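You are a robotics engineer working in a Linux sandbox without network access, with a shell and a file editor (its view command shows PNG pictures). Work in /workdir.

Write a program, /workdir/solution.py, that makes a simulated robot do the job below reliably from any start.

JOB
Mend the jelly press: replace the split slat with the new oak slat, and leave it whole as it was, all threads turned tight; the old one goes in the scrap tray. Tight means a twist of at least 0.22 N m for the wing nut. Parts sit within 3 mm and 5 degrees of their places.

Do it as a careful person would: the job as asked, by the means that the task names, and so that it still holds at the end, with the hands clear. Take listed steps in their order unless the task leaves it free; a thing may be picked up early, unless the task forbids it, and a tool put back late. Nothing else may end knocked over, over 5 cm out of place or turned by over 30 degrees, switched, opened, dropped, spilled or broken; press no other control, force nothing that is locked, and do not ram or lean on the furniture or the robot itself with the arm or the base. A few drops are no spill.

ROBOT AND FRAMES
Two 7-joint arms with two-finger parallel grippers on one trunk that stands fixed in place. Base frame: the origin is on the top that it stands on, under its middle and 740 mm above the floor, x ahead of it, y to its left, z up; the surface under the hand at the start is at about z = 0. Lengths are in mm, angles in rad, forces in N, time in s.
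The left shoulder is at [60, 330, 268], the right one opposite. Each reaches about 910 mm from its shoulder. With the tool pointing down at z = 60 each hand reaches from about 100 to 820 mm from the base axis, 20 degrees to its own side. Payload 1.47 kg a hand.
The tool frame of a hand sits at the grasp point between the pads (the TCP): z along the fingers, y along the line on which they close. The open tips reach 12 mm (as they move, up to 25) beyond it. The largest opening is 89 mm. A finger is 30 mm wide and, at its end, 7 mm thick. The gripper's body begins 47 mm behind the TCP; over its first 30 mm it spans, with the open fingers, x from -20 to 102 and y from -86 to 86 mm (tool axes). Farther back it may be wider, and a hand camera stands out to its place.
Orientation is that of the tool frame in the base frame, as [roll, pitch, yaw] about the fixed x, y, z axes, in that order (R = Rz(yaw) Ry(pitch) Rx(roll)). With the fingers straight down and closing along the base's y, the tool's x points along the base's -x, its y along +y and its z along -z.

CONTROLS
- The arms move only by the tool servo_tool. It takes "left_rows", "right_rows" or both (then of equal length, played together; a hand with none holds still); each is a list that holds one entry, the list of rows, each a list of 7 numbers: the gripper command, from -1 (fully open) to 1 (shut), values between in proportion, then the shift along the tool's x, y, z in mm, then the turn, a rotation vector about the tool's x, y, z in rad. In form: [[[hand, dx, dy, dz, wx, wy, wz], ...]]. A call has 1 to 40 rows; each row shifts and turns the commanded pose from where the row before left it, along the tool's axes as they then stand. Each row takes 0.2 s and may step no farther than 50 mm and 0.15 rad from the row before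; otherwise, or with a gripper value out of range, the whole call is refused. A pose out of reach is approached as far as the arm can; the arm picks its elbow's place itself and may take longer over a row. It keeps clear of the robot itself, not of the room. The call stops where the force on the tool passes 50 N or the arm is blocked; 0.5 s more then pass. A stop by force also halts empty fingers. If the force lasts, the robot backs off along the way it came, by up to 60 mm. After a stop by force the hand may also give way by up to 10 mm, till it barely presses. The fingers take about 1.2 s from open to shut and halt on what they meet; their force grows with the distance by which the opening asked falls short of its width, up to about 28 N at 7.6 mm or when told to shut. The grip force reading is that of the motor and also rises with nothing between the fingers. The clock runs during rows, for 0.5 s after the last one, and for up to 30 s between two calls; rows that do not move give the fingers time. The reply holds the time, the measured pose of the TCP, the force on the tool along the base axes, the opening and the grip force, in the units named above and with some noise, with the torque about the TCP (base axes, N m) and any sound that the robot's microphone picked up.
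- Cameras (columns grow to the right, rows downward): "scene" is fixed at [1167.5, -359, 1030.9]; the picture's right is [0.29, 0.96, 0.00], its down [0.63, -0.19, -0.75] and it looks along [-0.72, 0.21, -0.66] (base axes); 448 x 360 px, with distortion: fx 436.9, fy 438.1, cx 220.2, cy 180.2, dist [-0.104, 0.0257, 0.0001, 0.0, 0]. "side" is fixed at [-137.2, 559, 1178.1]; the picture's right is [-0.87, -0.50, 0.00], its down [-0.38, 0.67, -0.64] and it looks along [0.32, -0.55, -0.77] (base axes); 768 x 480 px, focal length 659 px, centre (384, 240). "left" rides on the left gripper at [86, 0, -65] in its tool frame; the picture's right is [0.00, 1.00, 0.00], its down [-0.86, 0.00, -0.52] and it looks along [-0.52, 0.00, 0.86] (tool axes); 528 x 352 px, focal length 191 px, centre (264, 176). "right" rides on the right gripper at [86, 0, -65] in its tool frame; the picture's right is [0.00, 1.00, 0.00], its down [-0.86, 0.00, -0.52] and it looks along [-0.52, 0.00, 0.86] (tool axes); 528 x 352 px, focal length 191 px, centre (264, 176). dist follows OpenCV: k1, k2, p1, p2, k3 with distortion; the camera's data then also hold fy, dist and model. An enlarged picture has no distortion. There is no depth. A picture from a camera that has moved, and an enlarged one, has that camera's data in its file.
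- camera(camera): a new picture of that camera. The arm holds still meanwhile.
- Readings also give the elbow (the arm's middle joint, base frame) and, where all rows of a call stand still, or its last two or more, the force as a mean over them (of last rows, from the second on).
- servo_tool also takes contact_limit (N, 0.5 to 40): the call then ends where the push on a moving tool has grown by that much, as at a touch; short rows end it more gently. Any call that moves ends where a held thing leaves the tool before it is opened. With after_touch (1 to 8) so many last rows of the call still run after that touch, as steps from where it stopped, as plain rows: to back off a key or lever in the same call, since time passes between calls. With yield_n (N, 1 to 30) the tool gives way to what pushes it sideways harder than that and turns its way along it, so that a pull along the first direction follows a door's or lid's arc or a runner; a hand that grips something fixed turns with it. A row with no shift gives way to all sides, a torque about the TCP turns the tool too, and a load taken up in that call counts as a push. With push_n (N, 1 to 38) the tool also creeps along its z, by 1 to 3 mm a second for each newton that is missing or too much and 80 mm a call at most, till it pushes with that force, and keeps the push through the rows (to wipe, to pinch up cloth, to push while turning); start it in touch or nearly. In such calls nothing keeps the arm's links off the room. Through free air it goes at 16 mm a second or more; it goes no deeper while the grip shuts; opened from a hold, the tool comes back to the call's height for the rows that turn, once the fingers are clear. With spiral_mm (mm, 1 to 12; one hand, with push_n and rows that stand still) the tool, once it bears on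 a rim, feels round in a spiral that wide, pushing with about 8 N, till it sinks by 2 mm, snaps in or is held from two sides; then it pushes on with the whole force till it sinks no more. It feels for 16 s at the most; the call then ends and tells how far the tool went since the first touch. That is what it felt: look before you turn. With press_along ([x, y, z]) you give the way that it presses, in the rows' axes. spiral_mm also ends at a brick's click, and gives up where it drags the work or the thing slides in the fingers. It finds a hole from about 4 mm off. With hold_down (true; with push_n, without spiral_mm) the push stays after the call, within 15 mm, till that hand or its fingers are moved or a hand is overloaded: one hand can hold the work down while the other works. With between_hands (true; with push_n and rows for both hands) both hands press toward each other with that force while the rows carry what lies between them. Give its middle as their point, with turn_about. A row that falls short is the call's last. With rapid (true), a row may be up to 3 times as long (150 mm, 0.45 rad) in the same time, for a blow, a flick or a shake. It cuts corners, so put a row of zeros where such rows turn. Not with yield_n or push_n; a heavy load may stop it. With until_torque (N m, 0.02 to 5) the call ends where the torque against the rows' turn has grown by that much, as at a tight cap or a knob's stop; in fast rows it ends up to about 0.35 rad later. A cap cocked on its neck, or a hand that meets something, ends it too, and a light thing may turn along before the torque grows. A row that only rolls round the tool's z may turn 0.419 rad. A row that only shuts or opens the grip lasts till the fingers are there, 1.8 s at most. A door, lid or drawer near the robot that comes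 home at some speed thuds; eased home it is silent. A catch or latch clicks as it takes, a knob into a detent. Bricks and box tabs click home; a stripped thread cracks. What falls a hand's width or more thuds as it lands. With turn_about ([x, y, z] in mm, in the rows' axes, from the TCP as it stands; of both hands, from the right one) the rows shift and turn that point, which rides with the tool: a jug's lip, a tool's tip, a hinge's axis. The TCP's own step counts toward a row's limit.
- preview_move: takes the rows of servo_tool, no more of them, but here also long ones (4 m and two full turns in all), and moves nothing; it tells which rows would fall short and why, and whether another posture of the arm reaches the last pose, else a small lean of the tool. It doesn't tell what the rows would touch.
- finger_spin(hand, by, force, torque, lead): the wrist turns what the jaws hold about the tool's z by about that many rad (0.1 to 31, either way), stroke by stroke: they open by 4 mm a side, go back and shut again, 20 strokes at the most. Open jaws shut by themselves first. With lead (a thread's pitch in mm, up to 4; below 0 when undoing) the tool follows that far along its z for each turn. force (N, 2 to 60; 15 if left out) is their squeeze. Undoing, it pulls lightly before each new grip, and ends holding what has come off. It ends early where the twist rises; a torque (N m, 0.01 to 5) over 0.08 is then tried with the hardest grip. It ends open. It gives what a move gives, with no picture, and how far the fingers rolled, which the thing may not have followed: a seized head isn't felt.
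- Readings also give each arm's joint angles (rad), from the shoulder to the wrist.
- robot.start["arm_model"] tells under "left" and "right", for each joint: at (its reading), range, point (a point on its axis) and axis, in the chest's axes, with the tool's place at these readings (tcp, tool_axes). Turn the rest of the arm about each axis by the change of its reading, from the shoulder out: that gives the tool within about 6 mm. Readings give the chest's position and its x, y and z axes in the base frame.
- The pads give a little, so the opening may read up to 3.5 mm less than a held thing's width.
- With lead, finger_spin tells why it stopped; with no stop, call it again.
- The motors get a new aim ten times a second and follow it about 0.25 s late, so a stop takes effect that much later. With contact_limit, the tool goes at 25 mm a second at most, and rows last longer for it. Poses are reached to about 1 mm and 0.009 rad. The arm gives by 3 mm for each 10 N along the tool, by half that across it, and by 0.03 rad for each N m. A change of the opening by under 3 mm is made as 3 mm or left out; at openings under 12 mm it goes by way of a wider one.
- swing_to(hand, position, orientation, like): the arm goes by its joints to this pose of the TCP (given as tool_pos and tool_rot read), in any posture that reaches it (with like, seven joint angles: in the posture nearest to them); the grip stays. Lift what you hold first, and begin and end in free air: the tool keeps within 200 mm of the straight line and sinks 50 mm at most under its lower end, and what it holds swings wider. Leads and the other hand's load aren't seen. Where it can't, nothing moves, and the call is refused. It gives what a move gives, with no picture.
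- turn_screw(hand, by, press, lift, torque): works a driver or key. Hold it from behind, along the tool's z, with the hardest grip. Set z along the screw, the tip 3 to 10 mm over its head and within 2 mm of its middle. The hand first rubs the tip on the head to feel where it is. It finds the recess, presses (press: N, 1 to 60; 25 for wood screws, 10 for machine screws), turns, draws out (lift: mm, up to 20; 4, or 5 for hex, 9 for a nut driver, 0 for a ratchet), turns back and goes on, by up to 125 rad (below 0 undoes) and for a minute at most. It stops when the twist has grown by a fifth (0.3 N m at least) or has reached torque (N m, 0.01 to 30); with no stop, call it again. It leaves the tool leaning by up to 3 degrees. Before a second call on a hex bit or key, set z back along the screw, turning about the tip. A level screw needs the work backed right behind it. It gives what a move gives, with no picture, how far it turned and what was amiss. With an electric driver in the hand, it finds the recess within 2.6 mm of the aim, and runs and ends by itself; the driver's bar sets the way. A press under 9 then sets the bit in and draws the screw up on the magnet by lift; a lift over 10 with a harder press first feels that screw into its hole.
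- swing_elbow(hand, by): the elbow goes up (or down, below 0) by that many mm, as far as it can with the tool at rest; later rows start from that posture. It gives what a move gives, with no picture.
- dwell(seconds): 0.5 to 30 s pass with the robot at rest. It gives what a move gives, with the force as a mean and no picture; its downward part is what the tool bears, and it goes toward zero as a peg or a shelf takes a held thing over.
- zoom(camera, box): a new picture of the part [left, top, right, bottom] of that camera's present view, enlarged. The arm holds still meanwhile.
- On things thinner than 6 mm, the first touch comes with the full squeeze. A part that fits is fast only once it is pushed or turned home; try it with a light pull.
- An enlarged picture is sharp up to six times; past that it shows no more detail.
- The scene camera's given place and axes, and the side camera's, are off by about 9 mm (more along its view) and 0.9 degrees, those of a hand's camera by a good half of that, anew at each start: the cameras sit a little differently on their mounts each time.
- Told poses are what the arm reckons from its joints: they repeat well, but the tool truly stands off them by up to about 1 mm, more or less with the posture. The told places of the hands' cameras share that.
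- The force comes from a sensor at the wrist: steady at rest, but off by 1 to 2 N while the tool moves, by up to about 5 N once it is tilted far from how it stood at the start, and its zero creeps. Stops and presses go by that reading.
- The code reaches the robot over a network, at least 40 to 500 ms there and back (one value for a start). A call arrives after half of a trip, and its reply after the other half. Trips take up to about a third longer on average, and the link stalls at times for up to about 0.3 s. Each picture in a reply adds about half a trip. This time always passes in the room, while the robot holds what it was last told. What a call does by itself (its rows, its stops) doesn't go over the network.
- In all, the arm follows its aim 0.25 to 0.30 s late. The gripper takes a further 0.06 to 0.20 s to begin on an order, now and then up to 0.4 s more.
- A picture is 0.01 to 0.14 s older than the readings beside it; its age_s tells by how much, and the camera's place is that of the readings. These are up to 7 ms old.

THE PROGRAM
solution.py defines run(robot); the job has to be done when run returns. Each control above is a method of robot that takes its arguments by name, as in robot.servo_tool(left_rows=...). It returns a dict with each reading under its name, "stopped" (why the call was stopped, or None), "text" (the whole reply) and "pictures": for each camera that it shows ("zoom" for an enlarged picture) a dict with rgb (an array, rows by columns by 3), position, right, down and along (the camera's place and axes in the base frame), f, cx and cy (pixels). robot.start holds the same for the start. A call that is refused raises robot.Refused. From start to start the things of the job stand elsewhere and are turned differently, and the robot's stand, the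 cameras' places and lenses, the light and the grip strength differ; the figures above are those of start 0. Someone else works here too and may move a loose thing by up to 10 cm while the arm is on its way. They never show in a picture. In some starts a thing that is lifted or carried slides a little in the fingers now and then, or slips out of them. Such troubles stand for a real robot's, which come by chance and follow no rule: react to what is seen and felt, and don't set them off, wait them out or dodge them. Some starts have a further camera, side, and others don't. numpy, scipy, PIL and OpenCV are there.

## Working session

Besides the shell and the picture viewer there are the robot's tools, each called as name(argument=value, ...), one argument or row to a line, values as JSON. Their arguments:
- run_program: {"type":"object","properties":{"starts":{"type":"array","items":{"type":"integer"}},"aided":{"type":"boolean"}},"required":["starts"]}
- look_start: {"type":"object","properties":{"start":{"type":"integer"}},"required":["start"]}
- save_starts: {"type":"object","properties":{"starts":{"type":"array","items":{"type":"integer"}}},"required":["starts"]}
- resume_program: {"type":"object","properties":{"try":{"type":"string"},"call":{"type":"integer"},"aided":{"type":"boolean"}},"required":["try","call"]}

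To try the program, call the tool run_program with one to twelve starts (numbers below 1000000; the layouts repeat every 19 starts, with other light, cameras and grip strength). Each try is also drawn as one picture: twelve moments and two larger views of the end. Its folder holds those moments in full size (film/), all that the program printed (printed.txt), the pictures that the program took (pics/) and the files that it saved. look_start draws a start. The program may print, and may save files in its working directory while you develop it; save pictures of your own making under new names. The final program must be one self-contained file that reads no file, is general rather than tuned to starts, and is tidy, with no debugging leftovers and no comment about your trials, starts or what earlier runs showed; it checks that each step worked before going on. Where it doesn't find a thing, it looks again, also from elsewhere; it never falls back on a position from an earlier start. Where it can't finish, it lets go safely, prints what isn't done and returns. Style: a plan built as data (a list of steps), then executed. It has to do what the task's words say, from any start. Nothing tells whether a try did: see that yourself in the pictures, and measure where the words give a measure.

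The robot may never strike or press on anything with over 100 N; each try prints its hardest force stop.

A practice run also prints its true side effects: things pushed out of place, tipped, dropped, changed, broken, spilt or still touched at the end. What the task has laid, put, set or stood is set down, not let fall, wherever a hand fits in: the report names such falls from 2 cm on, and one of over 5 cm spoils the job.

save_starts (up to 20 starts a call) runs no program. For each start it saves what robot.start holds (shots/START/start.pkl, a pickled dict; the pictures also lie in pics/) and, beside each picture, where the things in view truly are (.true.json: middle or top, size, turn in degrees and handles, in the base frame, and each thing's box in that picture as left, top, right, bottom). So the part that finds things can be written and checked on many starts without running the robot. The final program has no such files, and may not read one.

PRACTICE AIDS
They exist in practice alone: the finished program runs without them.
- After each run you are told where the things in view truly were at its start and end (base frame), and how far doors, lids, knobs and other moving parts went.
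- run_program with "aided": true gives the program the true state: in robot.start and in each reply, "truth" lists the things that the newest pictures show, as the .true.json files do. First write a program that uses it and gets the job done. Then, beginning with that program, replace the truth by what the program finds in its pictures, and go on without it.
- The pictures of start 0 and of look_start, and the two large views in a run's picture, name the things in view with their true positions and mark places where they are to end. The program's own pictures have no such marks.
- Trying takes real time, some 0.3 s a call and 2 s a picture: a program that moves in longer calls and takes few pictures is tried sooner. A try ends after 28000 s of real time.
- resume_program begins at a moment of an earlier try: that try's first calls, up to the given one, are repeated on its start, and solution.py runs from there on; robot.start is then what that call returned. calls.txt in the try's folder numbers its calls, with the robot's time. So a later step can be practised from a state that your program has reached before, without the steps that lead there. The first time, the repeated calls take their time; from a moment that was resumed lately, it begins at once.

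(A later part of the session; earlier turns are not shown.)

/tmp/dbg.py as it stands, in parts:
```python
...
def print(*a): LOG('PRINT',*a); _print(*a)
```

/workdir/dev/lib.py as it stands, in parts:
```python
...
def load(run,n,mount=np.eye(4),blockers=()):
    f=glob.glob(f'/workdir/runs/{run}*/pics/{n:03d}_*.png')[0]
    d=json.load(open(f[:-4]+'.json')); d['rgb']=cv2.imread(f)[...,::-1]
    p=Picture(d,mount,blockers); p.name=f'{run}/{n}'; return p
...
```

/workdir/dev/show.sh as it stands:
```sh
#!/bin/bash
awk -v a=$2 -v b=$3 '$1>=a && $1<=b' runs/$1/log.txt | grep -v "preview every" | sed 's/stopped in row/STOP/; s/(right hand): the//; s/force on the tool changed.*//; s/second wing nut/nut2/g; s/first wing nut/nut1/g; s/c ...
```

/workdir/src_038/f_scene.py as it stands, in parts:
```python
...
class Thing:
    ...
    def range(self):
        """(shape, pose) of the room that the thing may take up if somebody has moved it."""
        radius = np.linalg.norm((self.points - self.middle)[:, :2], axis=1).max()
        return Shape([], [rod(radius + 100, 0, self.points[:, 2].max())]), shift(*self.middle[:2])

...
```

run_program(
  starts=[114,116,117,135,136,154,155,120,121,122,123,124],
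  aided=true,
)

```text
start 114: the program ran to its end; ended at 1283 s after 678 calls; force stops 0; side effects: none; picture: runs/040_start114/film.png
truly, at the start (base frame, mm): jelly press base middle [295.0, 53.0, 109.0], turned -115.0 degrees; oak slat middle [253.0, -267.0, 52.0], turned -89.0 degrees; oak slat middle [249.0, 44.0, 68.0], turned -79.0 degrees; oak slat middle [263.0, 19.0, 68.0], turned -43.0 degrees; oak slat middle [289.0, 7.0, 68.0], turned -7.0 degrees; oak slat middle [317.0, 12.0, 68.0], turned 29.0 degrees; oak slat middle [336.0, 33.0, 68.0], turned 65.0 degrees; oak slat middle [340.0, 61.0, 68.0], turned 101.0 degrees; oak slat middle [326.0, 86.0, 68.0], turned 137.0 degrees; oak slat middle [301.0, 98.0, 68.0], turned 173.0 degrees; oak slat middle [273.0, 93.0, 68.0], turned -151.0 degrees; cage hoop middle [295.0, 53.0, 104.0], turned -115.0 degrees; filling collar middle [295.0, 53.0, 123.0], turned -115.0 degrees; press yoke middle [295.0, 53.0, 183.0], turned -115.0 degrees; wing nut middle [332.0, 131.0, 202.0], turned -115.0 degrees; wing nut middle [257.0, -26.0, 202.0], turned -115.0 degrees
truly, at the end (base frame, mm): jelly press base middle [293.0, 51.0, 109.0], turned -115.0 degrees; oak slat middle [251.0, 71.0, 68.0], turned -116.0 degrees; oak slat middle [248.0, 43.0, 68.0], turned -79.0 degrees; oak slat middle [262.0, 17.0, 68.0], turned -44.0 degrees; oak slat middle [287.0, 5.0, 68.0], turned -7.0 degrees; oak slat middle [315.0, 10.0, 68.0], turned 29.0 degrees; oak slat middle [335.0, 31.0, 68.0], turned 65.0 degrees; oak slat middle [339.0, 59.0, 68.0], turned 100.0 degrees; oak slat middle [325.0, 84.0, 68.0], turned 136.0 degrees; oak slat middle [299.0, 96.0, 68.0], turned 173.0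 degrees; oak slat middle [271.0, 91.0, 68.0], turned -152.0 degrees; cage hoop middle [294.0, 50.0, 104.0], turned -115.0 degrees; filling collar middle [293.0, 51.0, 123.0], turned -115.0 degrees; press yoke middle [293.0, 51.0, 183.0], turned -115.0 degrees; wing nut middle [331.0, 129.0, 202.0], turned 122.0 degrees; wing nut middle [256.0, -28.0, 202.0], turned -65.0 degrees

start 116: the program ran to its end; ended at 1131 s after 742 calls; force stops 0; side effects: none; picture: runs/040_start116/film.png
truly, at the start (base frame, mm): jelly press base middle [289.0, -9.0, 109.0], turned -111.0 degrees; oak slat middle [196.0, -220.0, 52.0], turned -94.0 degrees; oak slat middle [245.0, -21.0, 68.0], turned -75.0 degrees; oak slat middle [286.0, -55.0, 68.0], turned -3.0 degrees; oak slat middle [314.0, -48.0, 68.0], turned 33.0 degrees; oak slat middle [332.0, -26.0, 68.0], turned 69.0 degrees; oak slat middle [334.0, 3.0, 68.0], turned 105.0 degrees; oak slat middle [318.0, 26.0, 68.0], turned 141.0 degrees; oak slat middle [292.0, 37.0, 68.0], turned 177.0 degrees; oak slat middle [264.0, 30.0, 68.0], turned -147.0 degrees; cage hoop middle [289.0, -9.0, 104.0], turned -111.0 degrees; filling collar middle [289.0, -9.0, 123.0], turned -111.0 degrees; press yoke middle [289.0, -9.0, 183.0], turned -111.0 degrees; wing nut middle [321.0, 72.0, 202.0], turned -111.0 degrees; wing nut middle [257.0, -90.0, 202.0], turned -111.0 degrees; split slat middle [246.0, 8.0, 68.0], turned -111.0 degrees
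truly, at the end (base frame, mm): jelly press base middle [289.0, -10.0, 109.0], turned -112.0 degrees; oak slat middle [247.0, 8.0, 68.0], turned -112.0 degrees; oak slat middle [245.0, -21.0, 68.0], turned -76.0 degrees; oak slat middle [287.0, -56.0, 68.0], turned -3.0 degrees; oak slat middle [314.0, -48.0, 68.0], turned 33.0 degrees; oak slat middle [332.0, -26.0, 68.0], turned 69.0 degrees; oak slat middle [334.0, 2.0, 68.0], turned 105.0 degrees; oak slat middle [319.0, 26.0, 68.0], turned 141.0 degrees; oak slat middle [292.0, 36.0, 68.0], turned 177.0 degrees; oak slat middle [265.0, 29.0, 68.0], turned -147.0 degrees; cage hoop middle [289.0, -9.0, 104.0], turned -111.0 degrees; filling collar middle [290.0, -9.0, 123.0], turned -112.0 degrees; press yoke middle [289.0, -9.0, 183.0], turned -111.0 degrees; wing nut middle [321.0, 71.0, 202.0], turned 121.0 degrees; wing nut middle [257.0, -90.0, 202.0], turned -68.0 degrees; split slat middle [310.0, -238.0, 27.0], turned 161.0 degrees
first wing nut: it slipped out of the fingers
first wing nut: it slipped out of the fingers

start 117: the program ran to its end; ended at 1075 s after 674 calls; force stops 0; side effects: none; picture: runs/040_start117/film.png
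truly, at the start (base frame, mm): jelly press base middle [278.0, 91.0, 109.0], turned -72.0 degrees; oak slat middle [207.0, -158.0, 52.0], turned -90.0 degrees; oak slat middle [250.0, 54.0, 68.0], turned -36.0 degrees; oak slat middle [277.0, 45.0, 68.0], turned 0.0 degrees; oak slat middle [305.0, 54.0, 68.0], turned 36.0 degrees; oak slat middle [321.0, 77.0, 68.0], turned 72.0 degrees; oak slat middle [322.0, 105.0, 68.0], turned 108.0 degrees; oak slat middle [305.0, 128.0, 68.0], turned 144.0 degrees; oak slat middle [278.0, 137.0, 68.0], turned 180.0 degrees; oak slat middle [251.0, 129.0, 68.0], turned -144.0 degrees; oak slat middle [234.0, 106.0, 68.0], turned -108.0 degrees; cage hoop middle [278.0, 91.0, 104.0], turned -72.0 degrees; filling collar middle [278.0, 91.0, 123.0], turned -72.0 degrees; press yoke middle [278.0, 91.0, 183.0], turned -72.0 degrees; wing nut middle [252.0, 174.0, 202.0], turned -72.0 degrees; wing nut middle [304.0, 8.0, 202.0], turned -72.0 degrees
truly, at the end (base frame, mm): jelly press base middle [277.0, 90.0, 109.0], turned -73.0 degrees; oak slat middle [233.0, 77.0, 68.0], turned -73.0 degrees; oak slat middle [276.0, 44.0, 68.0], turned -1.0 degrees; oak slat middle [303.0, 53.0, 68.0], turned 35.0 degrees; oak slat middle [320.0, 76.0, 68.0], turned 71.0 degrees; oak slat middle [321.0, 104.0, 68.0], turned 107.0 degrees; oak slat middle [304.0, 127.0, 68.0], turned 143.0 degrees; oak slat middle [277.0, 136.0, 68.0], turned 179.0 degrees; oak slat middle [250.0, 128.0, 68.0], turned -145.0 degrees; oak slat middle [233.0, 105.0, 68.0], turned -109.0 degrees; cage hoop middle [277.0, 91.0, 104.0], turned -72.0 degrees; filling collar middle [277.0, 91.0, 123.0], turned -73.0 degrees; press yoke middle [277.0,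 91.0, 183.0], turned -73.0 degrees; wing nut middle [251.0, 173.0, 202.0], turned 123.0 degrees; wing nut middle [303.0, 7.0, 202.0], turned 110.0 degrees; split slat middle [320.0, -219.0, 27.0], turned -164.0 degrees
yoke: the yoke was not where it had been

start 135: the program ran to its end; ended at 658 s after 423 calls; force stops 0; side effects: none; picture: runs/040_start135/film.png
truly, at the start (base frame, mm): jelly press base middle [289.0, -9.0, 109.0], turned -111.0 degrees; oak slat middle [196.0, -220.0, 52.0], turned -94.0 degrees; oak slat middle [245.0, -21.0, 68.0], turned -75.0 degrees; oak slat middle [286.0, -55.0, 68.0], turned -3.0 degrees; oak slat middle [314.0, -48.0, 68.0], turned 33.0 degrees; oak slat middle [332.0, -26.0, 68.0], turned 69.0 degrees; oak slat middle [334.0, 3.0, 68.0], turned 105.0 degrees; oak slat middle [292.0, 37.0, 68.0], turned 177.0 degrees; oak slat middle [264.0, 30.0, 68.0], turned -147.0 degrees; cage hoop middle [289.0, -9.0, 104.0], turned -111.0 degrees; filling collar middle [289.0, -9.0, 123.0], turned -111.0 degrees; press yoke middle [289.0, -9.0, 183.0], turned -111.0 degrees; wing nut middle [321.0, 72.0, 202.0], turned -111.0 degrees; wing nut middle [257.0, -90.0, 202.0], turned -111.0 degrees; split slat middle [246.0, 8.0, 68.0], turned -111.0 degrees; scrap tray inside top [309.0, -231.0, 16.0], turned -12.0 degrees
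truly, at the end (base frame, mm): jelly press base middle [288.0, -10.0, 109.0], turned -111.0 degrees; oak slat middle [245.0, 7.0, 68.0], turned 69.0 degrees; oak slat middle [244.0, -21.0, 68.0], turned -75.0 degrees; oak slat middle [259.0, -45.0, 68.0], turned -40.0 degrees; oak slat middle [285.0, -56.0, 68.0], turned -3.0 degrees; oak slat middle [313.0, -48.0, 68.0], turned 33.0 degrees; oak slat middle [331.0, -26.0, 68.0], turned 69.0 degrees; oak slat middle [333.0, 2.0, 68.0], turned 105.0 degrees; oak slat middle [317.0, 26.0, 68.0], turned 141.0 degrees; oak slat middle [291.0, 36.0, 68.0], turned 177.0 degrees; oak slat middle [263.0, 29.0, 68.0], turned -147.0 degrees; cage hoop middle [288.0, -9.0, 105.0], turned -112.0 degrees; filling collar middle [333.0, 224.0, 30.0], turned -22.0 degrees; press yoke middle [206.0, 114.0, 70.0], turned -111.0 degrees; wing nut middle [375.0, 149.0, 23.0], turned -128.0 degrees; wing nut middle [256.0, 168.0, 23.0], turned 51.0 degrees
collar: something stood in the way
collar: the arm was held up on its way
collar: the arm was held up on its way
collar: the arm was held up on its way
collar: the arm was held up on its way
collar: the arm was held up on its way
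collar: the arm was held up on its way
collar: the arm was held up on its way
Stopped: the collar could not be brought. Not done: put the collar back; put the yoke back; screw the second wing nut on tight; screw the first wing nut on tight; look the press over

start 136: the program ran to its end; ended at 1135 s after 633 calls; force stops 0; side effects: none; picture: runs/040_start136/film.png
truly, at the start (base frame, mm): jelly press base middle [278.0, 91.0, 109.0], turned -72.0 degrees; oak slat middle [207.0, -158.0, 52.0], turned -90.0 degrees; oak slat middle [250.0, 54.0, 68.0], turned -36.0 degrees; oak slat middle [277.0, 45.0, 68.0], turned 0.0 degrees; oak slat middle [304.0, 54.0, 68.0], turned 36.0 degrees; oak slat middle [321.0, 77.0, 68.0], turned 72.0 degrees; oak slat middle [322.0, 105.0, 68.0], turned 108.0 degrees; oak slat middle [305.0, 128.0, 68.0], turned 144.0 degrees; oak slat middle [278.0, 137.0, 68.0], turned 180.0 degrees; oak slat middle [251.0, 129.0, 68.0], turned -144.0 degrees; oak slat middle [234.0, 106.0, 68.0], turned -108.0 degrees; cage hoop middle [278.0, 91.0, 104.0], turned -72.0 degrees; filling collar middle [278.0, 91.0, 123.0], turned -72.0 degrees; press yoke middle [278.0, 91.0, 183.0], turned -72.0 degrees; wing nut middle [251.0, 174.0, 202.0], turned -72.0 degrees; wing nut middle [304.0, 8.0, 202.0], turned -72.0 degrees
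truly, at the end (base frame, mm): jelly press base middle [278.0, 93.0, 109.0], turned -73.0 degrees; oak slat middle [234.0, 79.0, 68.0], turned -71.0 degrees; oak slat middle [250.0, 56.0, 68.0], turned -37.0 degrees; oak slat middle [277.0, 47.0, 68.0], turned -1.0 degrees; oak slat middle [304.0, 55.0, 68.0], turned 35.0 degrees; oak slat middle [321.0, 78.0, 68.0], turned 71.0 degrees; oak slat middle [322.0, 107.0, 68.0], turned 107.0 degrees; oak slat middle [305.0, 130.0, 68.0], turned 144.0 degrees; oak slat middle [278.0, 139.0, 68.0], turned 179.0 degrees; oak slat middle [251.0, 130.0, 68.0], turned -145.0 degrees; oak slat middle [234.0, 108.0, 68.0], turned -109.0 degrees; cage hoop middle [278.0, 93.0, 104.0], turned -72.0 degrees; filling collar middle [278.0, 93.0, 123.0], turned -73.0 degrees; press yoke middle [279.0, 93.0, 183.0], turned -73.0 degrees; wing nut middle [252.0, 176.0, 202.0], turned 126.0 degrees; wing nut middle [304.0, 10.0, 202.0], turned -65.0 degrees

start 154: the program ran to its end; ended at 1099 s after 667 calls; force stops 0; side effects: none; picture: runs/040_start154/film.png
truly, at the start (base frame, mm): jelly press base middle [289.0, -9.0, 109.0], turned -111.0 degrees; oak slat middle [196.0, -220.0, 52.0], turned -94.0 degrees; oak slat middle [245.0, -21.0, 68.0], turned -75.0 degrees; oak slat middle [286.0, -55.0, 68.0], turned -3.0 degrees; oak slat middle [314.0, -48.0, 68.0], turned 33.0 degrees; oak slat middle [332.0, -26.0, 68.0], turned 69.0 degrees; oak slat middle [334.0, 3.0, 68.0], turned 105.0 degrees; oak slat middle [318.0, 26.0, 68.0], turned 141.0 degrees; oak slat middle [292.0, 37.0, 68.0], turned 177.0 degrees; oak slat middle [264.0, 30.0, 68.0], turned -147.0 degrees; cage hoop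 middle [289.0, -9.0, 104.0], turned -111.0 degrees; filling collar middle [289.0, -9.0, 123.0], turned -111.0 degrees; press yoke middle [289.0, -9.0, 183.0], turned -111.0 degrees; wing nut middle [321.0, 72.0, 202.0], turned -111.0 degrees; wing nut middle [257.0, -90.0, 202.0], turned -111.0 degrees; split slat middle [246.0, 8.0, 68.0], turned -111.0 degrees
truly, at the end (base frame, mm): jelly press base middle [289.0, -10.0, 109.0], turned -112.0 degrees; oak slat middle [246.0, 6.0, 68.0], turned -111.0 degrees; oak slat middle [245.0, -22.0, 68.0], turned -76.0 degrees; oak slat middle [260.0, -46.0, 68.0], turned -40.0 degrees; oak slat middle [286.0, -56.0, 68.0], turned -4.0 degrees; oak slat middle [314.0, -49.0, 68.0], turned 32.0 degrees; oak slat middle [332.0, -27.0, 68.0], turned 68.0 degrees; oak slat middle [334.0, 1.0, 68.0], turned 104.0 degrees; oak slat middle [319.0, 25.0, 68.0], turned 140.0 degrees; oak slat middle [292.0, 36.0, 68.0], turned 176.0 degrees; oak slat middle [264.0, 29.0, 68.0], turned -148.0 degrees; cage hoop middle [289.0, -9.0, 104.0], turned -113.0 degrees; filling collar middle [289.0, -10.0, 123.0], turned -112.0 degrees; press yoke middle [290.0, -9.0, 183.0], turned -111.0 degrees; wing nut middle [321.0, 71.0, 202.0], turned 117.0 degrees; wing nut middle [257.0, -91.0, 202.0], turned -71.0 degrees

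start 155: the program ran to its end; ended at 1157 s after 658 calls; force stops 0; side effects: none; picture: runs/040_start155/film.png
truly, at the start (base frame, mm): jelly press base middle [278.0, 91.0, 109.0], turned -72.0 degrees; oak slat middle [207.0, -158.0, 52.0], turned -90.0 degrees; oak slat middle [250.0, 54.0, 68.0], turned -36.0 degrees; oak slat middle [277.0, 45.0, 68.0], turned 0.0 degrees; oak slat middle [305.0, 54.0, 68.0], turned 36.0 degrees; oak slat middle [322.0, 105.0, 68.0], turned 108.0 degrees; oak slat middle [278.0, 137.0, 68.0], turned 180.0 degrees; oak slat middle [251.0, 129.0, 68.0], turned -144.0 degrees; oak slat middle [234.0, 106.0, 68.0], turned -108.0 degrees; cage hoop middle [278.0, 91.0, 104.0], turned -72.0 degrees; filling collar middle [278.0, 91.0, 123.0], turned -72.0 degrees; press yoke middle [278.0, 91.0, 183.0], turned -72.0 degrees; wing nut middle [252.0, 174.0, 202.0], turned -72.0 degrees; wing nut middle [304.0, 8.0, 202.0], turned -72.0 degrees; split slat middle [234.0, 77.0, 68.0], turned -72.0 degrees; scrap tray inside top [320.0, -219.0, 16.0], turned -90.0 degrees
truly, at the end (base frame, mm): jelly press base middle [278.0, 90.0, 109.0], turned -73.0 degrees; oak slat middle [234.0, 76.0, 68.0], turned 107.0 degrees; oak slat middle [250.0, 53.0, 68.0], turned -37.0 degrees; oak slat middle [277.0, 44.0, 68.0], turned -1.0 degrees; oak slat middle [304.0, 53.0, 68.0], turned 35.0 degrees; oak slat middle [322.0, 104.0, 68.0], turned 107.0 degrees; oak slat middle [278.0, 136.0, 68.0], turned 179.0 degrees; oak slat middle [251.0, 128.0, 68.0], turned -145.0 degrees; oak slat middle [234.0, 105.0, 68.0], turned -108.0 degrees; cage hoop middle [277.0, 91.0, 104.0], turned -74.0 degrees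; filling collar middle [277.0, 90.0, 123.0], turned -72.0 degrees; press yoke middle [278.0, 91.0, 183.0], turned -73.0 degrees; wing nut middle [252.0, 173.0, 202.0], turned -56.0 degrees; wing nut middle [304.0, 7.0, 202.0], turned 118.0 degrees; split slat middle [320.0, -218.0, 27.0], turned -164.0 degrees; scrap tray inside top [319.0, -220.0, 16.0], turned -90.0 degrees

start 120: the program ran to its end; ended at 1160 s after 695 calls; force stops 0; side effects: none; picture: runs/040_start120/film.png
truly, at the start (base frame, mm): jelly press base middle [237.0, -73.0, 109.0], turned -87.0 degrees; oak slat middle [205.0, -235.0, 52.0], turned -90.0 degrees; oak slat middle [201.0, -101.0, 68.0], turned -51.0 degrees; oak slat middle [225.0, -117.0, 68.0], turned -15.0 degrees; oak slat middle [253.0, -116.0, 68.0], turned 21.0 degrees; oak slat middle [275.0, -98.0, 68.0], turned 57.0 degrees; oak slat middle [283.0, -70.0, 68.0], turned 93.0 degrees; oak slat middle [273.0, -44.0, 68.0], turned 129.0 degrees; oak slat middle [249.0, -28.0, 68.0], turned 165.0 degrees; oak slat middle [221.0, -30.0, 68.0], turned -159.0 degrees; oak slat middle [198.0, -47.0, 68.0], turned -123.0 degrees; cage hoop middle [237.0, -73.0, 104.0], turned -87.0 degrees; filling collar middle [237.0, -73.0, 123.0], turned -87.0 degrees; press yoke middle [237.0, -73.0, 183.0], turned -87.0 degrees; wing nut middle [233.0, 14.0, 202.0], turned -87.0 degrees; wing nut middle [241.0, -159.0, 202.0], turned -87.0 degrees
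truly, at the end (base frame, mm): jelly press base middle [236.0, -72.0, 109.0], turned -87.0 degrees; oak slat middle [189.0, -75.0, 68.0], turned -87.0 degrees; oak slat middle [200.0, -101.0, 68.0], turned -51.0 degrees; oak slat middle [252.0, -115.0, 68.0], turned 21.0 degrees; oak slat middle [274.0, -97.0, 68.0], turned 57.0 degrees; oak slat middle [282.0, -70.0, 68.0], turned 93.0 degrees; oak slat middle [272.0, -44.0, 68.0], turned 129.0 degrees; oak slat middle [248.0, -28.0, 68.0], turned 165.0 degrees; oak slat middle [219.0, -29.0, 68.0], turned -159.0 degrees; oak slat middle [197.0, -47.0, 68.0], turned -123.0 degrees; cage hoop middle [235.0, -72.0, 104.0], turned -87.0 degrees; filling collar middle [236.0, -72.0, 123.0], turned -86.0 degrees; press yoke middle [236.0, -73.0, 183.0], turned -87.0 degrees; wing nut middle [232.0, 14.0, 202.0], turned 121.0 degrees; wing nut middle [240.0, -159.0, 202.0], turned 102.0 degrees; split slat middle [316.0, -300.0, 27.0], turned 28.0 degrees
second wing nut: it slipped out of the fingers

start 121: the program ran to its end; ended at 1297 s after 754 calls; force stops 0; side effects: none; picture: runs/040_start121/film.png
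truly, at the start (base frame, mm): jelly press base middle [371.0, 90.0, 109.0], turned -77.0 degrees; oak slat middle [274.0, -224.0, 52.0], turned -96.0 degrees; oak slat middle [341.0, 56.0, 68.0], turned -41.0 degrees; oak slat middle [367.0, 45.0, 68.0], turned -5.0 degrees; oak slat middle [414.0, 72.0, 68.0], turned 67.0 degrees; oak slat middle [416.0, 101.0, 68.0], turned 103.0 degrees; oak slat middle [402.0, 125.0, 68.0], turned 139.0 degrees; oak slat middle [375.0, 136.0, 68.0], turned 175.0 degrees; oak slat middle [348.0, 130.0, 68.0], turned -149.0 degrees; oak slat middle [329.0, 108.0, 68.0], turned -113.0 degrees; cage hoop middle [371.0, 90.0, 104.0], turned -77.0 degrees; filling collar middle [371.0, 90.0, 123.0], turned -77.0 degrees; press yoke middle [371.0, 90.0, 183.0], turned -77.0 degrees; wing nut middle [352.0, 175.0, 202.0], turned -77.0 degrees; wing nut middle [391.0, 6.0, 202.0], turned -77.0 degrees; split slat middle [326.0, 80.0, 68.0], turned -77.0 degrees
truly, at the end (base frame, mm): jelly press base middle [371.0, 89.0, 109.0], turned -77.0 degrees; oak slat middle [326.0, 78.0, 68.0], turned 103.0 degrees; oak slat middle [414.0, 71.0, 68.0], turned 67.0 degrees; oak slat middle [416.0, 99.0, 68.0], turned 103.0 degrees; oak slat middle [401.0, 123.0, 68.0], turned 139.0 degrees; oak slat middle [375.0, 135.0, 68.0], turned 175.0 degrees; oak slat middle [348.0, 128.0, 68.0], turned -149.0 degrees; oak slat middle [329.0, 106.0, 68.0], turned -113.0 degrees; cage hoop middle [372.0, 89.0, 104.0], turned -77.0 degrees; filling collar middle [371.0, 89.0, 123.0], turned -77.0 degrees; press yoke middle [372.0, 89.0, 183.0], turned -77.0 degrees; wing nut middle [352.0, 173.0, 202.0], turned 121.0 degrees; wing nut middle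 [391.0, 4.0, 202.0], turned -75.0 degrees; split slat middle [380.0, -298.0, 27.0], turned -99.0 degrees; scrap tray inside top [379.0, -298.0, 16.0], turned -96.0 degrees; press board middle [356.0, -32.0, 14.0], turned -96.0 degrees
first wing nut: it slipped out of the fingers
first wing nut: it slipped out of the fingers

start 122: the program ran to its end; ended at 1032 s after 632 calls; force stops 0; side effects: none; picture: runs/040_start122/film.png
truly, at the start (base frame, mm): jelly press base middle [289.0, 125.0, 109.0], turned -119.0 degrees; oak slat middle [202.0, -123.0, 52.0], turned -99.0 degrees; oak slat middle [243.0, 119.0, 68.0], turned -83.0 degrees; oak slat middle [256.0, 94.0, 68.0], turned -47.0 degrees; oak slat middle [281.0, 80.0, 68.0], turned -11.0 degrees; oak slat middle [309.0, 84.0, 68.0], turned 25.0 degrees; oak slat middle [329.0, 103.0, 68.0], turned 61.0 degrees; oak slat middle [335.0, 131.0, 68.0], turned 97.0 degrees; cage hoop middle [289.0, 125.0, 104.0], turned -119.0 degrees; filling collar middle [289.0, 125.0, 123.0], turned -119.0 degrees; press yoke middle [289.0, 125.0, 183.0], turned -119.0 degrees; wing nut middle [331.0, 202.0, 202.0], turned -119.0 degrees; wing nut middle [247.0, 49.0, 202.0], turned -119.0 degrees; split slat middle [249.0, 147.0, 68.0], turned -119.0 degrees; scrap tray inside top [309.0, -110.0, 16.0], turned -145.0 degrees; press board middle [292.0, 65.0, 14.0], turned -99.0 degrees
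truly, at the end (base frame, mm): jelly press base middle [289.0, 126.0, 109.0], turned -119.0 degrees; oak slat middle [249.0, 147.0, 68.0], turned 61.0 degrees; oak slat middle [244.0, 120.0, 68.0], turned -83.0 degrees; oak slat middle [256.0, 94.0, 68.0], turned -47.0 degrees; oak slat middle [281.0, 80.0, 68.0], turned -11.0 degrees; oak slat middle [309.0, 84.0, 68.0], turned 25.0 degrees; oak slat middle [330.0, 104.0, 68.0], turned 61.0 degrees; oak slat middle [335.0, 132.0, 68.0], turned 97.0 degrees; cage hoop middle [289.0, 126.0, 104.0], turned -118.0 degrees; filling collar middle [290.0, 126.0, 123.0], turned -120.0 degrees; press yoke middle [289.0, 125.0, 183.0], turned -119.0 degrees; wing nut middle [331.0, 202.0, 202.0], turned 123.0 degrees; wing nut middle [248.0, 49.0, 202.0], turned -56.0 degrees; split slat middle [311.0, -114.0, 27.0], turned -35.0 degrees; scrap tray inside top [309.0, -110.0, 16.0], turned -145.0 degrees; press board middle [292.0, 65.0, 14.0], turned -99.0 degrees

start 123: the program ran to its end; ended at 1072 s after 644 calls; force stops 0; side effects: none; picture: runs/040_start123/film.png
truly, at the start (base frame, mm): jelly press base middle [294.0, 107.0, 109.0], turned -113.0 degrees; oak slat middle [251.0, -208.0, 52.0], turned -85.0 degrees; oak slat middle [250.0, 96.0, 68.0], turned -77.0 degrees; oak slat middle [291.0, 61.0, 68.0], turned -5.0 degrees; oak slat middle [318.0, 68.0, 68.0], turned 31.0 degrees; oak slat middle [337.0, 89.0, 68.0], turned 67.0 degrees; oak slat middle [339.0, 117.0, 68.0], turned 103.0 degrees; oak slat middle [325.0, 142.0, 68.0], turned 139.0 degrees; oak slat middle [298.0, 153.0, 68.0], turned 175.0 degrees; oak slat middle [271.0, 146.0, 68.0], turned -149.0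 degrees; cage hoop middle [294.0, 107.0, 104.0], turned -113.0 degrees; filling collar middle [294.0, 107.0, 123.0], turned -113.0 degrees; press yoke middle [294.0, 107.0, 183.0], turned -113.0 degrees; wing nut middle [328.0, 187.0, 202.0], turned -113.0 degrees; wing nut middle [261.0, 27.0, 202.0], turned -113.0 degrees; split slat middle [252.0, 125.0, 68.0], turned -113.0 degrees
truly, at the end (base frame, mm): jelly press base middle [294.0, 106.0, 109.0], turned -113.0 degrees; oak slat middle [252.0, 125.0, 68.0], turned 67.0 degrees; oak slat middle [249.0, 96.0, 68.0], turned -77.0 degrees; oak slat middle [264.0, 72.0, 68.0], turned -41.0 degrees; oak slat middle [290.0, 61.0, 68.0], turned -5.0 degrees; oak slat middle [318.0, 67.0, 68.0], turned 31.0 degrees; oak slat middle [337.0, 89.0, 68.0], turned 67.0 degrees; oak slat middle [339.0, 117.0, 68.0], turned 103.0 degrees; oak slat middle [324.0, 141.0, 68.0], turned 139.0 degrees; oak slat middle [298.0, 152.0, 68.0], turned 175.0 degrees; oak slat middle [271.0, 146.0, 68.0], turned -150.0 degrees; cage hoop middle [294.0, 107.0, 104.0], turned -113.0 degrees; filling collar middle [294.0, 106.0, 123.0], turned -111.0 degrees; press yoke middle [295.0, 107.0, 183.0], turned -113.0 degrees; wing nut middle [328.0, 187.0, 202.0], turned 121.0 degrees; wing nut middle [260.0, 26.0, 202.0], turned -64.0 degrees

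start 124: the program ran to its end; ended at 1128 s after 651 calls; force stops 0; side effects: none; picture: runs/040_start124/film.png
truly, at the start (base frame, mm): jelly press base middle [228.0, -81.0, 109.0], turned -65.0 degrees; oak slat middle [222.0, -375.0, 52.0], turned -87.0 degrees; oak slat middle [205.0, -121.0, 68.0], turned -29.0 degrees; oak slat middle [233.0, -126.0, 68.0], turned 7.0 degrees; oak slat middle [259.0, -115.0, 68.0], turned 43.0 degrees; oak slat middle [273.0, -90.0, 68.0], turned 79.0 degrees; oak slat middle [270.0, -62.0, 68.0], turned 115.0 degrees; oak slat middle [251.0, -41.0, 68.0], turned 151.0 degrees; oak slat middle [223.0, -35.0, 68.0], turned -173.0 degrees; oak slat middle [197.0, -47.0, 68.0], turned -137.0 degrees; oak slat middle [183.0, -72.0, 68.0], turned -101.0 degrees; cage hoop middle [228.0, -81.0, 104.0], turned -65.0 degrees; filling collar middle [228.0, -81.0, 123.0], turned -65.0 degrees; press yoke middle [228.0, -81.0, 183.0], turned -65.0 degrees; wing nut middle [192.0, -2.0, 202.0], turned -65.0 degrees; wing nut middle [264.0, -160.0, 202.0], turned -65.0 degrees
truly, at the end (base frame, mm): jelly press base middle [227.0, -80.0, 109.0], turned -66.0 degrees; oak slat middle [185.0, -99.0, 68.0], turned -66.0 degrees; oak slat middle [233.0, -125.0, 68.0], turned 6.0 degrees; oak slat middle [258.0, -114.0, 68.0], turned 42.0 degrees; oak slat middle [272.0, -89.0, 68.0], turned 78.0 degrees; oak slat middle [269.0, -61.0, 68.0], turned 114.0 degrees; oak slat middle [250.0, -40.0, 68.0], turned 150.0 degrees; oak slat middle [222.0, -34.0, 68.0], turned -174.0 degrees; oak slat middle [196.0, -46.0, 68.0], turned -138.0 degrees; oak slat middle [182.0, -71.0, 68.0], turned -102.0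 degrees; cage hoop middle [227.0, -79.0, 104.0], turned -64.0 degrees; filling collar middle [228.0, -79.0, 123.0], turned -65.0 degrees; press yoke middle [228.0, -80.0, 183.0], turned -66.0 degrees; wing nut middle [192.0, -1.0, 202.0], turned 129.0 degrees; wing nut middle [263.0, -159.0, 202.0], turned 98.0 degrees; split slat middle [331.0, -351.0, 27.0], turned 49.0 degrees
```

```bash
cd /workdir; grep -n "STEP 12" runs/040_start135/log.txt; n=$(grep "STEP 12" runs/040_start135/log.txt | awk '{print $1}'); awk -v a=$((n-4)) '$1>=a' runs/040_start135/log.txt | cut -c1-420 | head -40; echo; n=$(grep "STEP 6" runs/040_start135/log.txt | awk '{print $1}'); dev/show.sh 040_start135 $n $((n+22))
```

```text
442: 404 === STEP 12 put the collar back
 400    t633 n1 g0.43 [243.7   7.8 127.3] J7 0.50 F [-0.1, -0.3, -0.3] Tz 0.0 w 24.8   
 401    t634 n1 g0.15 [243.7   7.8 127.2] J7 0.50 F [0.0, -0.3, -0.3] Tz 0.0 w 37.6   
 402    t635 n3 g0.15 [243.5   6.9 157.3] J7 0.48 F [0.0, 0.0, -0.5] Tz 0.0 w 37.6   
 403    t636 n1 g0.15 [243.4   7.  177.6] J7 0.47 F [0.2, -0.1, -0.5] Tz 0.01 w 37.6   
 404 FIT fit_near hoop 0.87/0.84 198 col 0.95 [287.25  -9.26  96.09] y-111.32 t0.22 d [ 0.2   1.28 -0.53] 0.1s
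 404       TRUE cage hoop (288.0, -9.0, 105.0) -112.0 0
 404 === STEP 12 put the collar back
 405    preview every row is in reach
 406    t638 n1 g0.42 [243.4   7.  177.3] J7 0.47 F [0.2, -0.1, -0.3] Tz 0.0 w 25.6   
 407    t642 n16 g0.42 [311.6 169.4 177. ] J7 -0.99 F [0.5, 0.0, -0.4] Tz 0.01 w 25.6   
 408    t643 n17 g0.42 [312.9 169.1 159.5] J7 -0.95 F [0.7, 0.0, -0.3] Tz 0.03 w 25.6 {'contact_limit': 8}  ['right hand out of reach, approached as far as the arm can: row 5 (row 5: joint 1 at its end (1 is at the shoulder); short by 6.0 mm and 0.0 rad)']
 408 PRINT collar: something stood in the way
 409    t645 n5 g0.42 [314.4 168.4 330.1] J7 -1.18 F [1.2, 0.2, -0.1] Tz 0.03 w 25.6   
 410    t646 n16 g0.42 [314.3 169.1 329.8] J7 -1.22 F [0.4, 0.1, -0.3] Tz 0.01 w 25.6   ['right hand out of reach, approached as far as the arm can: row 2 (row 2: joint 1 at its end (1 is at the shoulder); short by 3.0 mm and 0.087 rad)']
 410 PRINT collar: the arm was held up on its way
 411    t646 n1 g0.42 [313.9 169.3 330. ] J7 -1.22 F [0.7, 0.0, -0.1] Tz 0.03 w 25.6   
 412    t648 n16 g0.42 [313.9 169.3 330. ] J7 -1.22 F [0.7, -0.2, -0.2] Tz 0.03 w 25.6   ['right hand out of reach, approached as far as the arm can: row 2 (row 2: joint 1 at its end (1 is at the shoulder); short by 4.0 mm and 0.105 rad)']
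 412 PRINT collar: the arm was held up on its way
 413    t648 n1 g0.42 [313.9 169.3 330. ] J7 -1.22 F [0.6, -0.2, -0.2] Tz 0.02 w 25.6   
 414    t649 n16 g0.42 [313.9 169.3 329.9] J7 -1.21 F [0.5, 0.0, 0.0] Tz 0.01 w 25.6   ['right hand out of reach, approached as far as the arm can: row 2 (row 2: joint 1 at its end (1 is at the shoulder); short by 4.0 mm and 0.105 rad)']
 414 PRINT collar: the arm was held up on its way
 415    t650 n1 g0.42 [313.9 169.3 329.9] J7 -1.21 F [0.6, -0.1, 0.0] Tz 0.02 w 25.6   
 416    t651 n16 g0.42 [313.8 169.3 329.9] J7 -1.20 F [0.7, 0.0, 0.0] Tz 0.03 w 25.6   ['right hand out of reach, approached as far as the arm can: row 2 (row 2: joint 1 at its end (1 is at the shoulder); short by 4.0 mm and 0.122 rad)']
 416 PRINT collar: the arm was held up on its way
 417    t652 n1 g0.42 [313.8 169.3 329.9] J7 -1.20 F [0.6, -0.1, -0.2] Tz 0.03 w 25.6   
 418    t653 n16 g0.42 [313.9 169.3 329.9] J7 -1.20 F [0.6, 0.0, -0.1] Tz 0.03 w 25.6   ['right hand out of reach, approached as far as the arm can: row 2 (row 2: joint 1 at its end (1 is at the shoulder); short by 4.0 mm and 0.105 rad)']
 418 PRINT collar: the arm was held up on its way
 419    t654 n1 g0.42 [313.9 169.3 329.9] J7 -1.20 F [0.6, 0.0, -0.1] Tz 0.02 w 25.6   
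 420    t655 n16 g0.42 [313.8 169.3 329.8] J7 -1.19 F [0.5, -0.1, -0.2] Tz 0.02 w 25.6   ['right hand out of reach, approached as far as the arm can: row 2 (row 2: joint 1 at its end (1 is at the shoulder); short by 4.0 mm and 0.105 rad)']
 420 PRINT collar: the arm was held up on its way
 421    t656 n1 g0.42 [313.8 169.3 329.9] J7 -1.19 F [0.6, -0.1, -0.3] Tz 0.02 w 25.6   
 422    t657 n16 g0.42 [314.  168.9 329.9] J7 -1.18 F [0.4, 0.0, -0.3] Tz 0.01 w 25.6   ['right hand out of reach, approached as far as the arm can: row 2 (row 2: joint 1 at its end (1 is at the shoulder); short by 4.0 mm and 0.105 rad)']
 422 PRINT collar: the arm was held up on its way
 422 PRINT Stopped: the collar could not be brought. Not done: put the collar back; put the yoke back; screw the second wing nut on tight; screw the first wing nut on tight; look the press over
 423    t658 n1 g0.42 [314. 169. 330.] J7 -1.18 F [0.7, 0.0, -0.2] Tz 0.03 w 25.6   
 423 === END

 280 FIT fit_near yoke 0.72/0.70 465 col 0.68 [204.94 114.45 12.53] y-111.48 t0.08 d [0.45 2.57 0.53] 0.1s
 280 TRUE press yoke (206.0, 114.0, 70.0) -111.0 0
 280 === STEP 6 take off the collar
 282 t441 n1 g0.42 [204.3 113.7 187.9] J7 -1.49 F [0.0, 0.1, -0.4] Tz 0.01 w 25.6 
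 283 t445 n16 g0.42 [234.3 11.7 190.2] J7 -0.07 F [0.1, 0.1, -0.4] Tz 0.0 w 25.6 
 284 t446 n1 g0.42 [234.3 11.7 190.2] J7 -0.07 F [0.0, 0.2, -0.3] Tz 0.0 w 25.6 
 285 FIT fit_near collar 0.84/0.82 304 col 0.87 [287.5 -10.25 106.23] y-111.43 t0.08 d [-0.81 -0.76 0.23] 0.1s
 286 t447 n1 g0.42 [237.2 9.3 171.3] J7 -0.05 F [-0.1, 0.1, -0.1] Tz 0.0 w 25.6 
 287 t449 n9 g0.42 [241.6 7.3 145.3] J7 -0.01 F [0.1, -0.2, -0.1] Tz 0.02 w 25.6 {'cl': 5} 
 288 t451 n1 g1.00 [241.7 7.5 146.1] J7 -0.01 F [0.6, 0.2, 1.5] Tz 0.06 w 5.6 
 289 t453 n7 g1.00 [241.7 7.7 174. ] J7 -0.06 F [-0.1, -0.1, -1.2] Tz 0.01 w 5.2 {'cl': 15} 
 291 t457 n15 g1.00 [314.7 177.4 189.1] J7 -1.54 F [0.6, 0.3, -1.0] Tz 0.02 w 5.2 
 292 FIT measure_held collar 0.85/0.78 230 [331.47 222.25 148.22] y-21.39 t2.14 d [-1.07 -0.66 -0.96] 0.2s
 293 t463 n26 g1.00 [314.8 177.3 63.8] J7 -1.38 F [0.3, 0.4, -0.8] Tz 0.01 w 5.2 {'cl': 8} 
 294 t466 n12 g1.00 [314.6 177.5 51.3] J7 -1.36 F [0.8, 0.3, 0.4] Tz 0.02 w 5.2 {'cl': 3.0} STOP 11 
 295 t467 n5 g1.00 [314.8 177.3 51.2] J7 -1.37 F [0.8, 0.3, 0.5] Tz 0.02 w 5.2 {'cl': 3.0} STOP 3 
 296 t468 n1 g0.75 [314.8 177.3 51. ] J7 -1.37 F [0.7, 0.2, 0.0] Tz 0.03 w 10.8 
 297 t469 n1 g0.42 [314.8 177.3 51. ] J7 -1.37 F [0.6, 0.3, 0.1] Tz 0.02 w 26.0 
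 298 t470 n3 g0.42 [311.7 170. 79.7] J7 -1.41 F [0.5, 0.1, -0.3] Tz 0.02 w 26.0 
 299 t471 n1 g0.42 [312.1 169.9 100.1] J7 -1.44 F [0.6, 0.3, 0.2] Tz 0.02 w 26.0 
 300 FIT fit_near collar 0.84/0.82 311 col 0.85 [332.32 223.52 12.95] y-21.39 t0.08 d [-0.01 0.03 0.95] 0.1s
 300 TRUE cage hoop (288.0, -10.0, 105.0) -111.0 0
 300 TRUE filling collar (333.0, 224.0, 30.0) -22.0 0
 300 === STEP 7 take off the hoop
 302 t473 n1 g0.15 [312.1 170.1 100.3] J7 -1.44 F [0.6, 0.3, 0.1] Tz 0.02 w 38.0 
```

```bash
cd /workdir; grep -h "stopped in\|STOP\|blocked\|short" runs/040_*/log.txt | sed 's/.*\(stopped in row\) [0-9]*/\1/' | grep -v "force on the tool changed\|torque grew" | cut -c1-260 | sort | uniq -c | sort -rn | head -30
```

```text
      3 stopped in row (right hand): the held thing left the tool; the commanded pose is now the 
      2 stopped in row (right hand): the held thing left the tool; the commanded pose is now the ['heard: thud']
      1 stopped in row (right hand): the held thing left the tool; the commanded pose is now th ['heard: thud']
      1  422    t657 n16 g0.42 [314.  168.9 329.9] J7 -1.18 F [0.4, 0.0, -0.3] Tz 0.01 w 25.6   ['right hand out of reach, approached as far as the arm can: row 2 (row 2: joint 1 at its end (1 is at the shoulder); short by 4.0 mm and 0.105 rad)']
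      1  420    t655 n16 g0.42 [313.8 169.3 329.8] J7 -1.19 F [0.5, -0.1, -0.2] Tz 0.02 w 25.6   ['right hand out of reach, approached as far as the arm can: row 2 (row 2: joint 1 at its end (1 is at the shoulder); short by 4.0 mm and 0.105 rad)']
      1  418    t653 n16 g0.42 [313.9 169.3 329.9] J7 -1.20 F [0.6, 0.0, -0.1] Tz 0.03 w 25.6   ['right hand out of reach, approached as far as the arm can: row 2 (row 2: joint 1 at its end (1 is at the shoulder); short by 4.0 mm and 0.105 rad)']
      1  416    t651 n16 g0.42 [313.8 169.3 329.9] J7 -1.20 F [0.7, 0.0, 0.0] Tz 0.03 w 25.6   ['right hand out of reach, approached as far as the arm can: row 2 (row 2: joint 1 at its end (1 is at the shoulder); short by 4.0 mm and 0.122 rad)']
      1  414    t649 n16 g0.42 [313.9 169.3 329.9] J7 -1.21 F [0.5, 0.0, 0.0] Tz 0.01 w 25.6   ['right hand out of reach, approached as far as the arm can: row 2 (row 2: joint 1 at its end (1 is at the shoulder); short by 4.0 mm and 0.105 rad)']
      1  412    t648 n16 g0.42 [313.9 169.3 330. ] J7 -1.22 F [0.7, -0.2, -0.2] Tz 0.03 w 25.6   ['right hand out of reach, approached as far as the arm can: row 2 (row 2: joint 1 at its end (1 is at the shoulder); short by 4.0 mm and 0.105 rad)']
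      1  410    t646 n16 g0.42 [314.3 169.1 329.8] J7 -1.22 F [0.4, 0.1, -0.3] Tz 0.01 w 25.6   ['right hand out of reach, approached as far as the arm can: row 2 (row 2: joint 1 at its end (1 is at the shoulder); short by 3.0 mm and 0.087 rad)']
      1  408    t643 n17 g0.42 [312.9 169.1 159.5] J7 -0.95 F [0.7, 0.0, -0.3] Tz 0.03 w 25.6 {'contact_limit': 8}  ['right hand out of reach, approached as far as the arm can: row 5 (row 5: joint 1 at its end (1 is at the shoulder); short by 6.0 mm and 0.0 rad)']
      1  319    preview right hand would fall short: row 28 (row 28: the arm would meet the robot's body; short by 5.0 mm and 0.0 rad; another posture of the arm reaches the last pose)
      1  304    preview right hand would fall short: row 18 (row 18: the arm would meet the robot's body; short by 33.0 mm and 0.0 rad; another posture of the arm reaches the last pose)
      1  301    preview right hand would fall short: row 17, 18, 19 (row 17: the arm would meet the robot's body; short by 7.0 mm and 0.0 rad; another posture of the arm reaches the last pose)
      1  296    preview right hand would fall short: row 16, 17, 18, 19 (row 16: the arm would meet the robot's body; short by 5.0 mm and 0.0 rad; another posture of the arm reaches the last pose)
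      1  290    preview right hand would fall short: row 19 (row 19: the arm would meet the robot's body; short by 16.0 mm and 0.0 rad; another posture of the arm reaches the last pose)
```

```bash
cd /workdir; python - <<'E'
import pickle,numpy as np
np.set_printoptions(precision=3,suppress=True)
st=pickle.load(open('shots/0/start.pkl','rb'))
m=st['arm_model']['right']
import pprint; pprint.pprint(m,width=200)
for s in range(19):
    st=pickle.load(open(f'shots/{s}/start.pkl','rb')); print(s,st['right_joint angles'],st['right_tool_pos'],st['right_elbow'],st['chest position'])
E
grep -l "joint [0-9] at" runs/*/log.txt | head -30; grep -h -o "joint [0-9] at its end" runs/*/log.txt | sort | uniq -c; grep -l "swing" runs/*/calls.txt | head
```

```text
{'at': [0.80285, -0.22113, -0.14364, 1.66382, -0.03089, 1.69419, -2.4836],
 'axis': [[0.0, 0.0, 1.0], [-0.7194, 0.6946, 0.0], [-0.1524, -0.1578, 0.9756], [-0.6149, 0.788, 0.0314], [0.7845, 0.6073, 0.1255], [-0.6122, 0.7907, 0.0007], [0.0015, 0.0021, -1.0]],
 'point': [[60.0, -330.0, 0.0], [60.0, -330.0, 0.0], [15.4, -376.2, 285.9], [56.0, -345.0, 297.3], [318.5, -144.9, 417.1], [318.5, -144.9, 417.1], [378.7, -98.2, 320.3]],
 'range': [[-3.05433, 3.05433], [-2.02458, 2.05949], [-3.05433, 3.05433], [-0.05236, 3.15905], [-3.05433, 3.05433], [-1.65806, 3.10669], [-3.05433, 3.05433]],
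 'slides': [False, False, False, False, False, False, False],
 'tcp': [379.0, -97.8, 170.5],
 'tool_axes': [[-1.0, -0.0009, -0.0015], [-0.0009, 1.0, 0.0021], [0.0015, 0.0021, -1.0]]}
0 [0.803, -0.222, -0.143, 1.663, -0.031, 1.695, -2.484] [378.9, -97.9, 438.4] [55.9, -345.1, 565.1] [0.1, 0.1, 268.0]
1 [1.189, -0.778, -0.375, 1.777, -0.302, 2.086, -2.379] [274.1, -279.3, 497.9] [14.0, -496.0, 511.1] [-0.1, 0.1, 267.9]
2 [1.197, -0.604, -0.478, 2.033, -0.265, 1.653, -2.37] [344.6, -185.8, 391.9] [35.9, -458.0, 536.0] [0.1, 0.0, 268.0]
3 [0.621, -0.155, 0.016, 1.513, 0.003, 1.784, -2.503] [381.5, -90.8, 467.3] [64.9, -326.3, 566.1] [-0.1, 0.1, 268.0]
4 [1.148, -0.403, -0.435, 1.749, -0.169, 1.759, -2.428] [360.4, -153.4, 448.7] [51.0, -404.0, 555.9] [-0.1, 0.2, 268.2]
5 [0.628, -0.056, 0.073, 1.422, 0.003, 1.777, -2.438] [388.5, -50.3, 462.0] [87.0, -306.1, 563.0] [-0.0, 0.1, 268.0]
6 [1.204, -0.745, -0.394, 1.759, -0.3, 2.068, -2.379] [283.7, -270.2, 498.0] [20.9, -488.9, 516.0] [0.0, -0.2, 268.1]
7 [0.853, -0.225, -0.201, 1.583, -0.045, 1.778, -2.492] [374.8, -112.6, 465.0] [57.9, -348.1, 564.9] [-0.3, -0.1, 267.9]
8 [0.853, -0.126, 0.002, 1.395, 0.0, 1.873, -2.285] [318.9, -31.5, 494.5] [69.7, -318.3, 565.0] [-0.0, -0.1, 267.9]
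9 [0.468, 0.005, 0.094, 1.508, 0.0, 1.627, -2.58] [455.6, -81.0, 411.0] [105.8, -301.2, 561.1] [-0.1, 0.1, 268.1]
10 [-1.108, -0.531, 0.55, 1.859, 0.272, 1.738, 2.567] [384.2, -420.1, 428.2] [35.9, -220.1, 543.1] [-0.1, -0.0, 268.0]
11 [1.215, -0.559, -0.452, 1.712, -0.248, 1.929, -2.409] [328.7, -211.5, 485.8] [40.9, -446.0, 542.0] [0.2, 0.0, 268.1]
12 [1.164, -0.538, -0.433, 1.759, -0.229, 1.871, -2.423] [335.4, -201.6, 471.0] [37.1, -439.0, 544.0] [0.0, 0.0, 267.8]
13 [0.635, -0.106, 0.035, 1.463, 0.002, 1.785, -2.471] [384.8, -72.1, 466.1] [76.0, -316.2, 564.9] [0.2, -0.0, 267.7]
14 [0.63, -0.145, -0.009, 1.417, -0.002, 1.868, -2.52] [377.6, -103.4, 493.3] [67.9, -324.9, 566.1] [-0.0, -0.1, 268.0]
15 [0.883, -0.265, -0.223, 1.703, -0.059, 1.698, -2.48] [375.0, -113.8, 437.9] [51.0, -359.0, 564.0] [0.0, 0.0, 268.0]
16 [1.176, -0.843, -0.36, 1.84, -0.307, 2.096, -2.368] [261.4, -291.2, 487.1] [5.9, -509.0, 500.0] [-0.0, 0.0, 268.0]
17 [0.766, -0.22, -0.105, 1.73, -0.019, 1.63, -2.478] [380.6, -89.2, 416.2] [54.1, -343.1, 565.0] [0.1, 0.1, 268.0]
18 [0.963, -0.258, -0.297, 1.58, -0.077, 1.808, -2.484] [370.6, -127.0, 473.4] [56.9, -360.9, 564.1] [-0.1, 0.1, 268.1]
runs/020_start7/log.txt
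runs/022_start26/log.txt
runs/030_start52/log.txt
runs/030_start66/log.txt
runs/031_start53/log.txt
runs/032_start65/log.txt
runs/040_start135/log.txt
      8 joint 1 at its end
      6 joint 4 at its end
```

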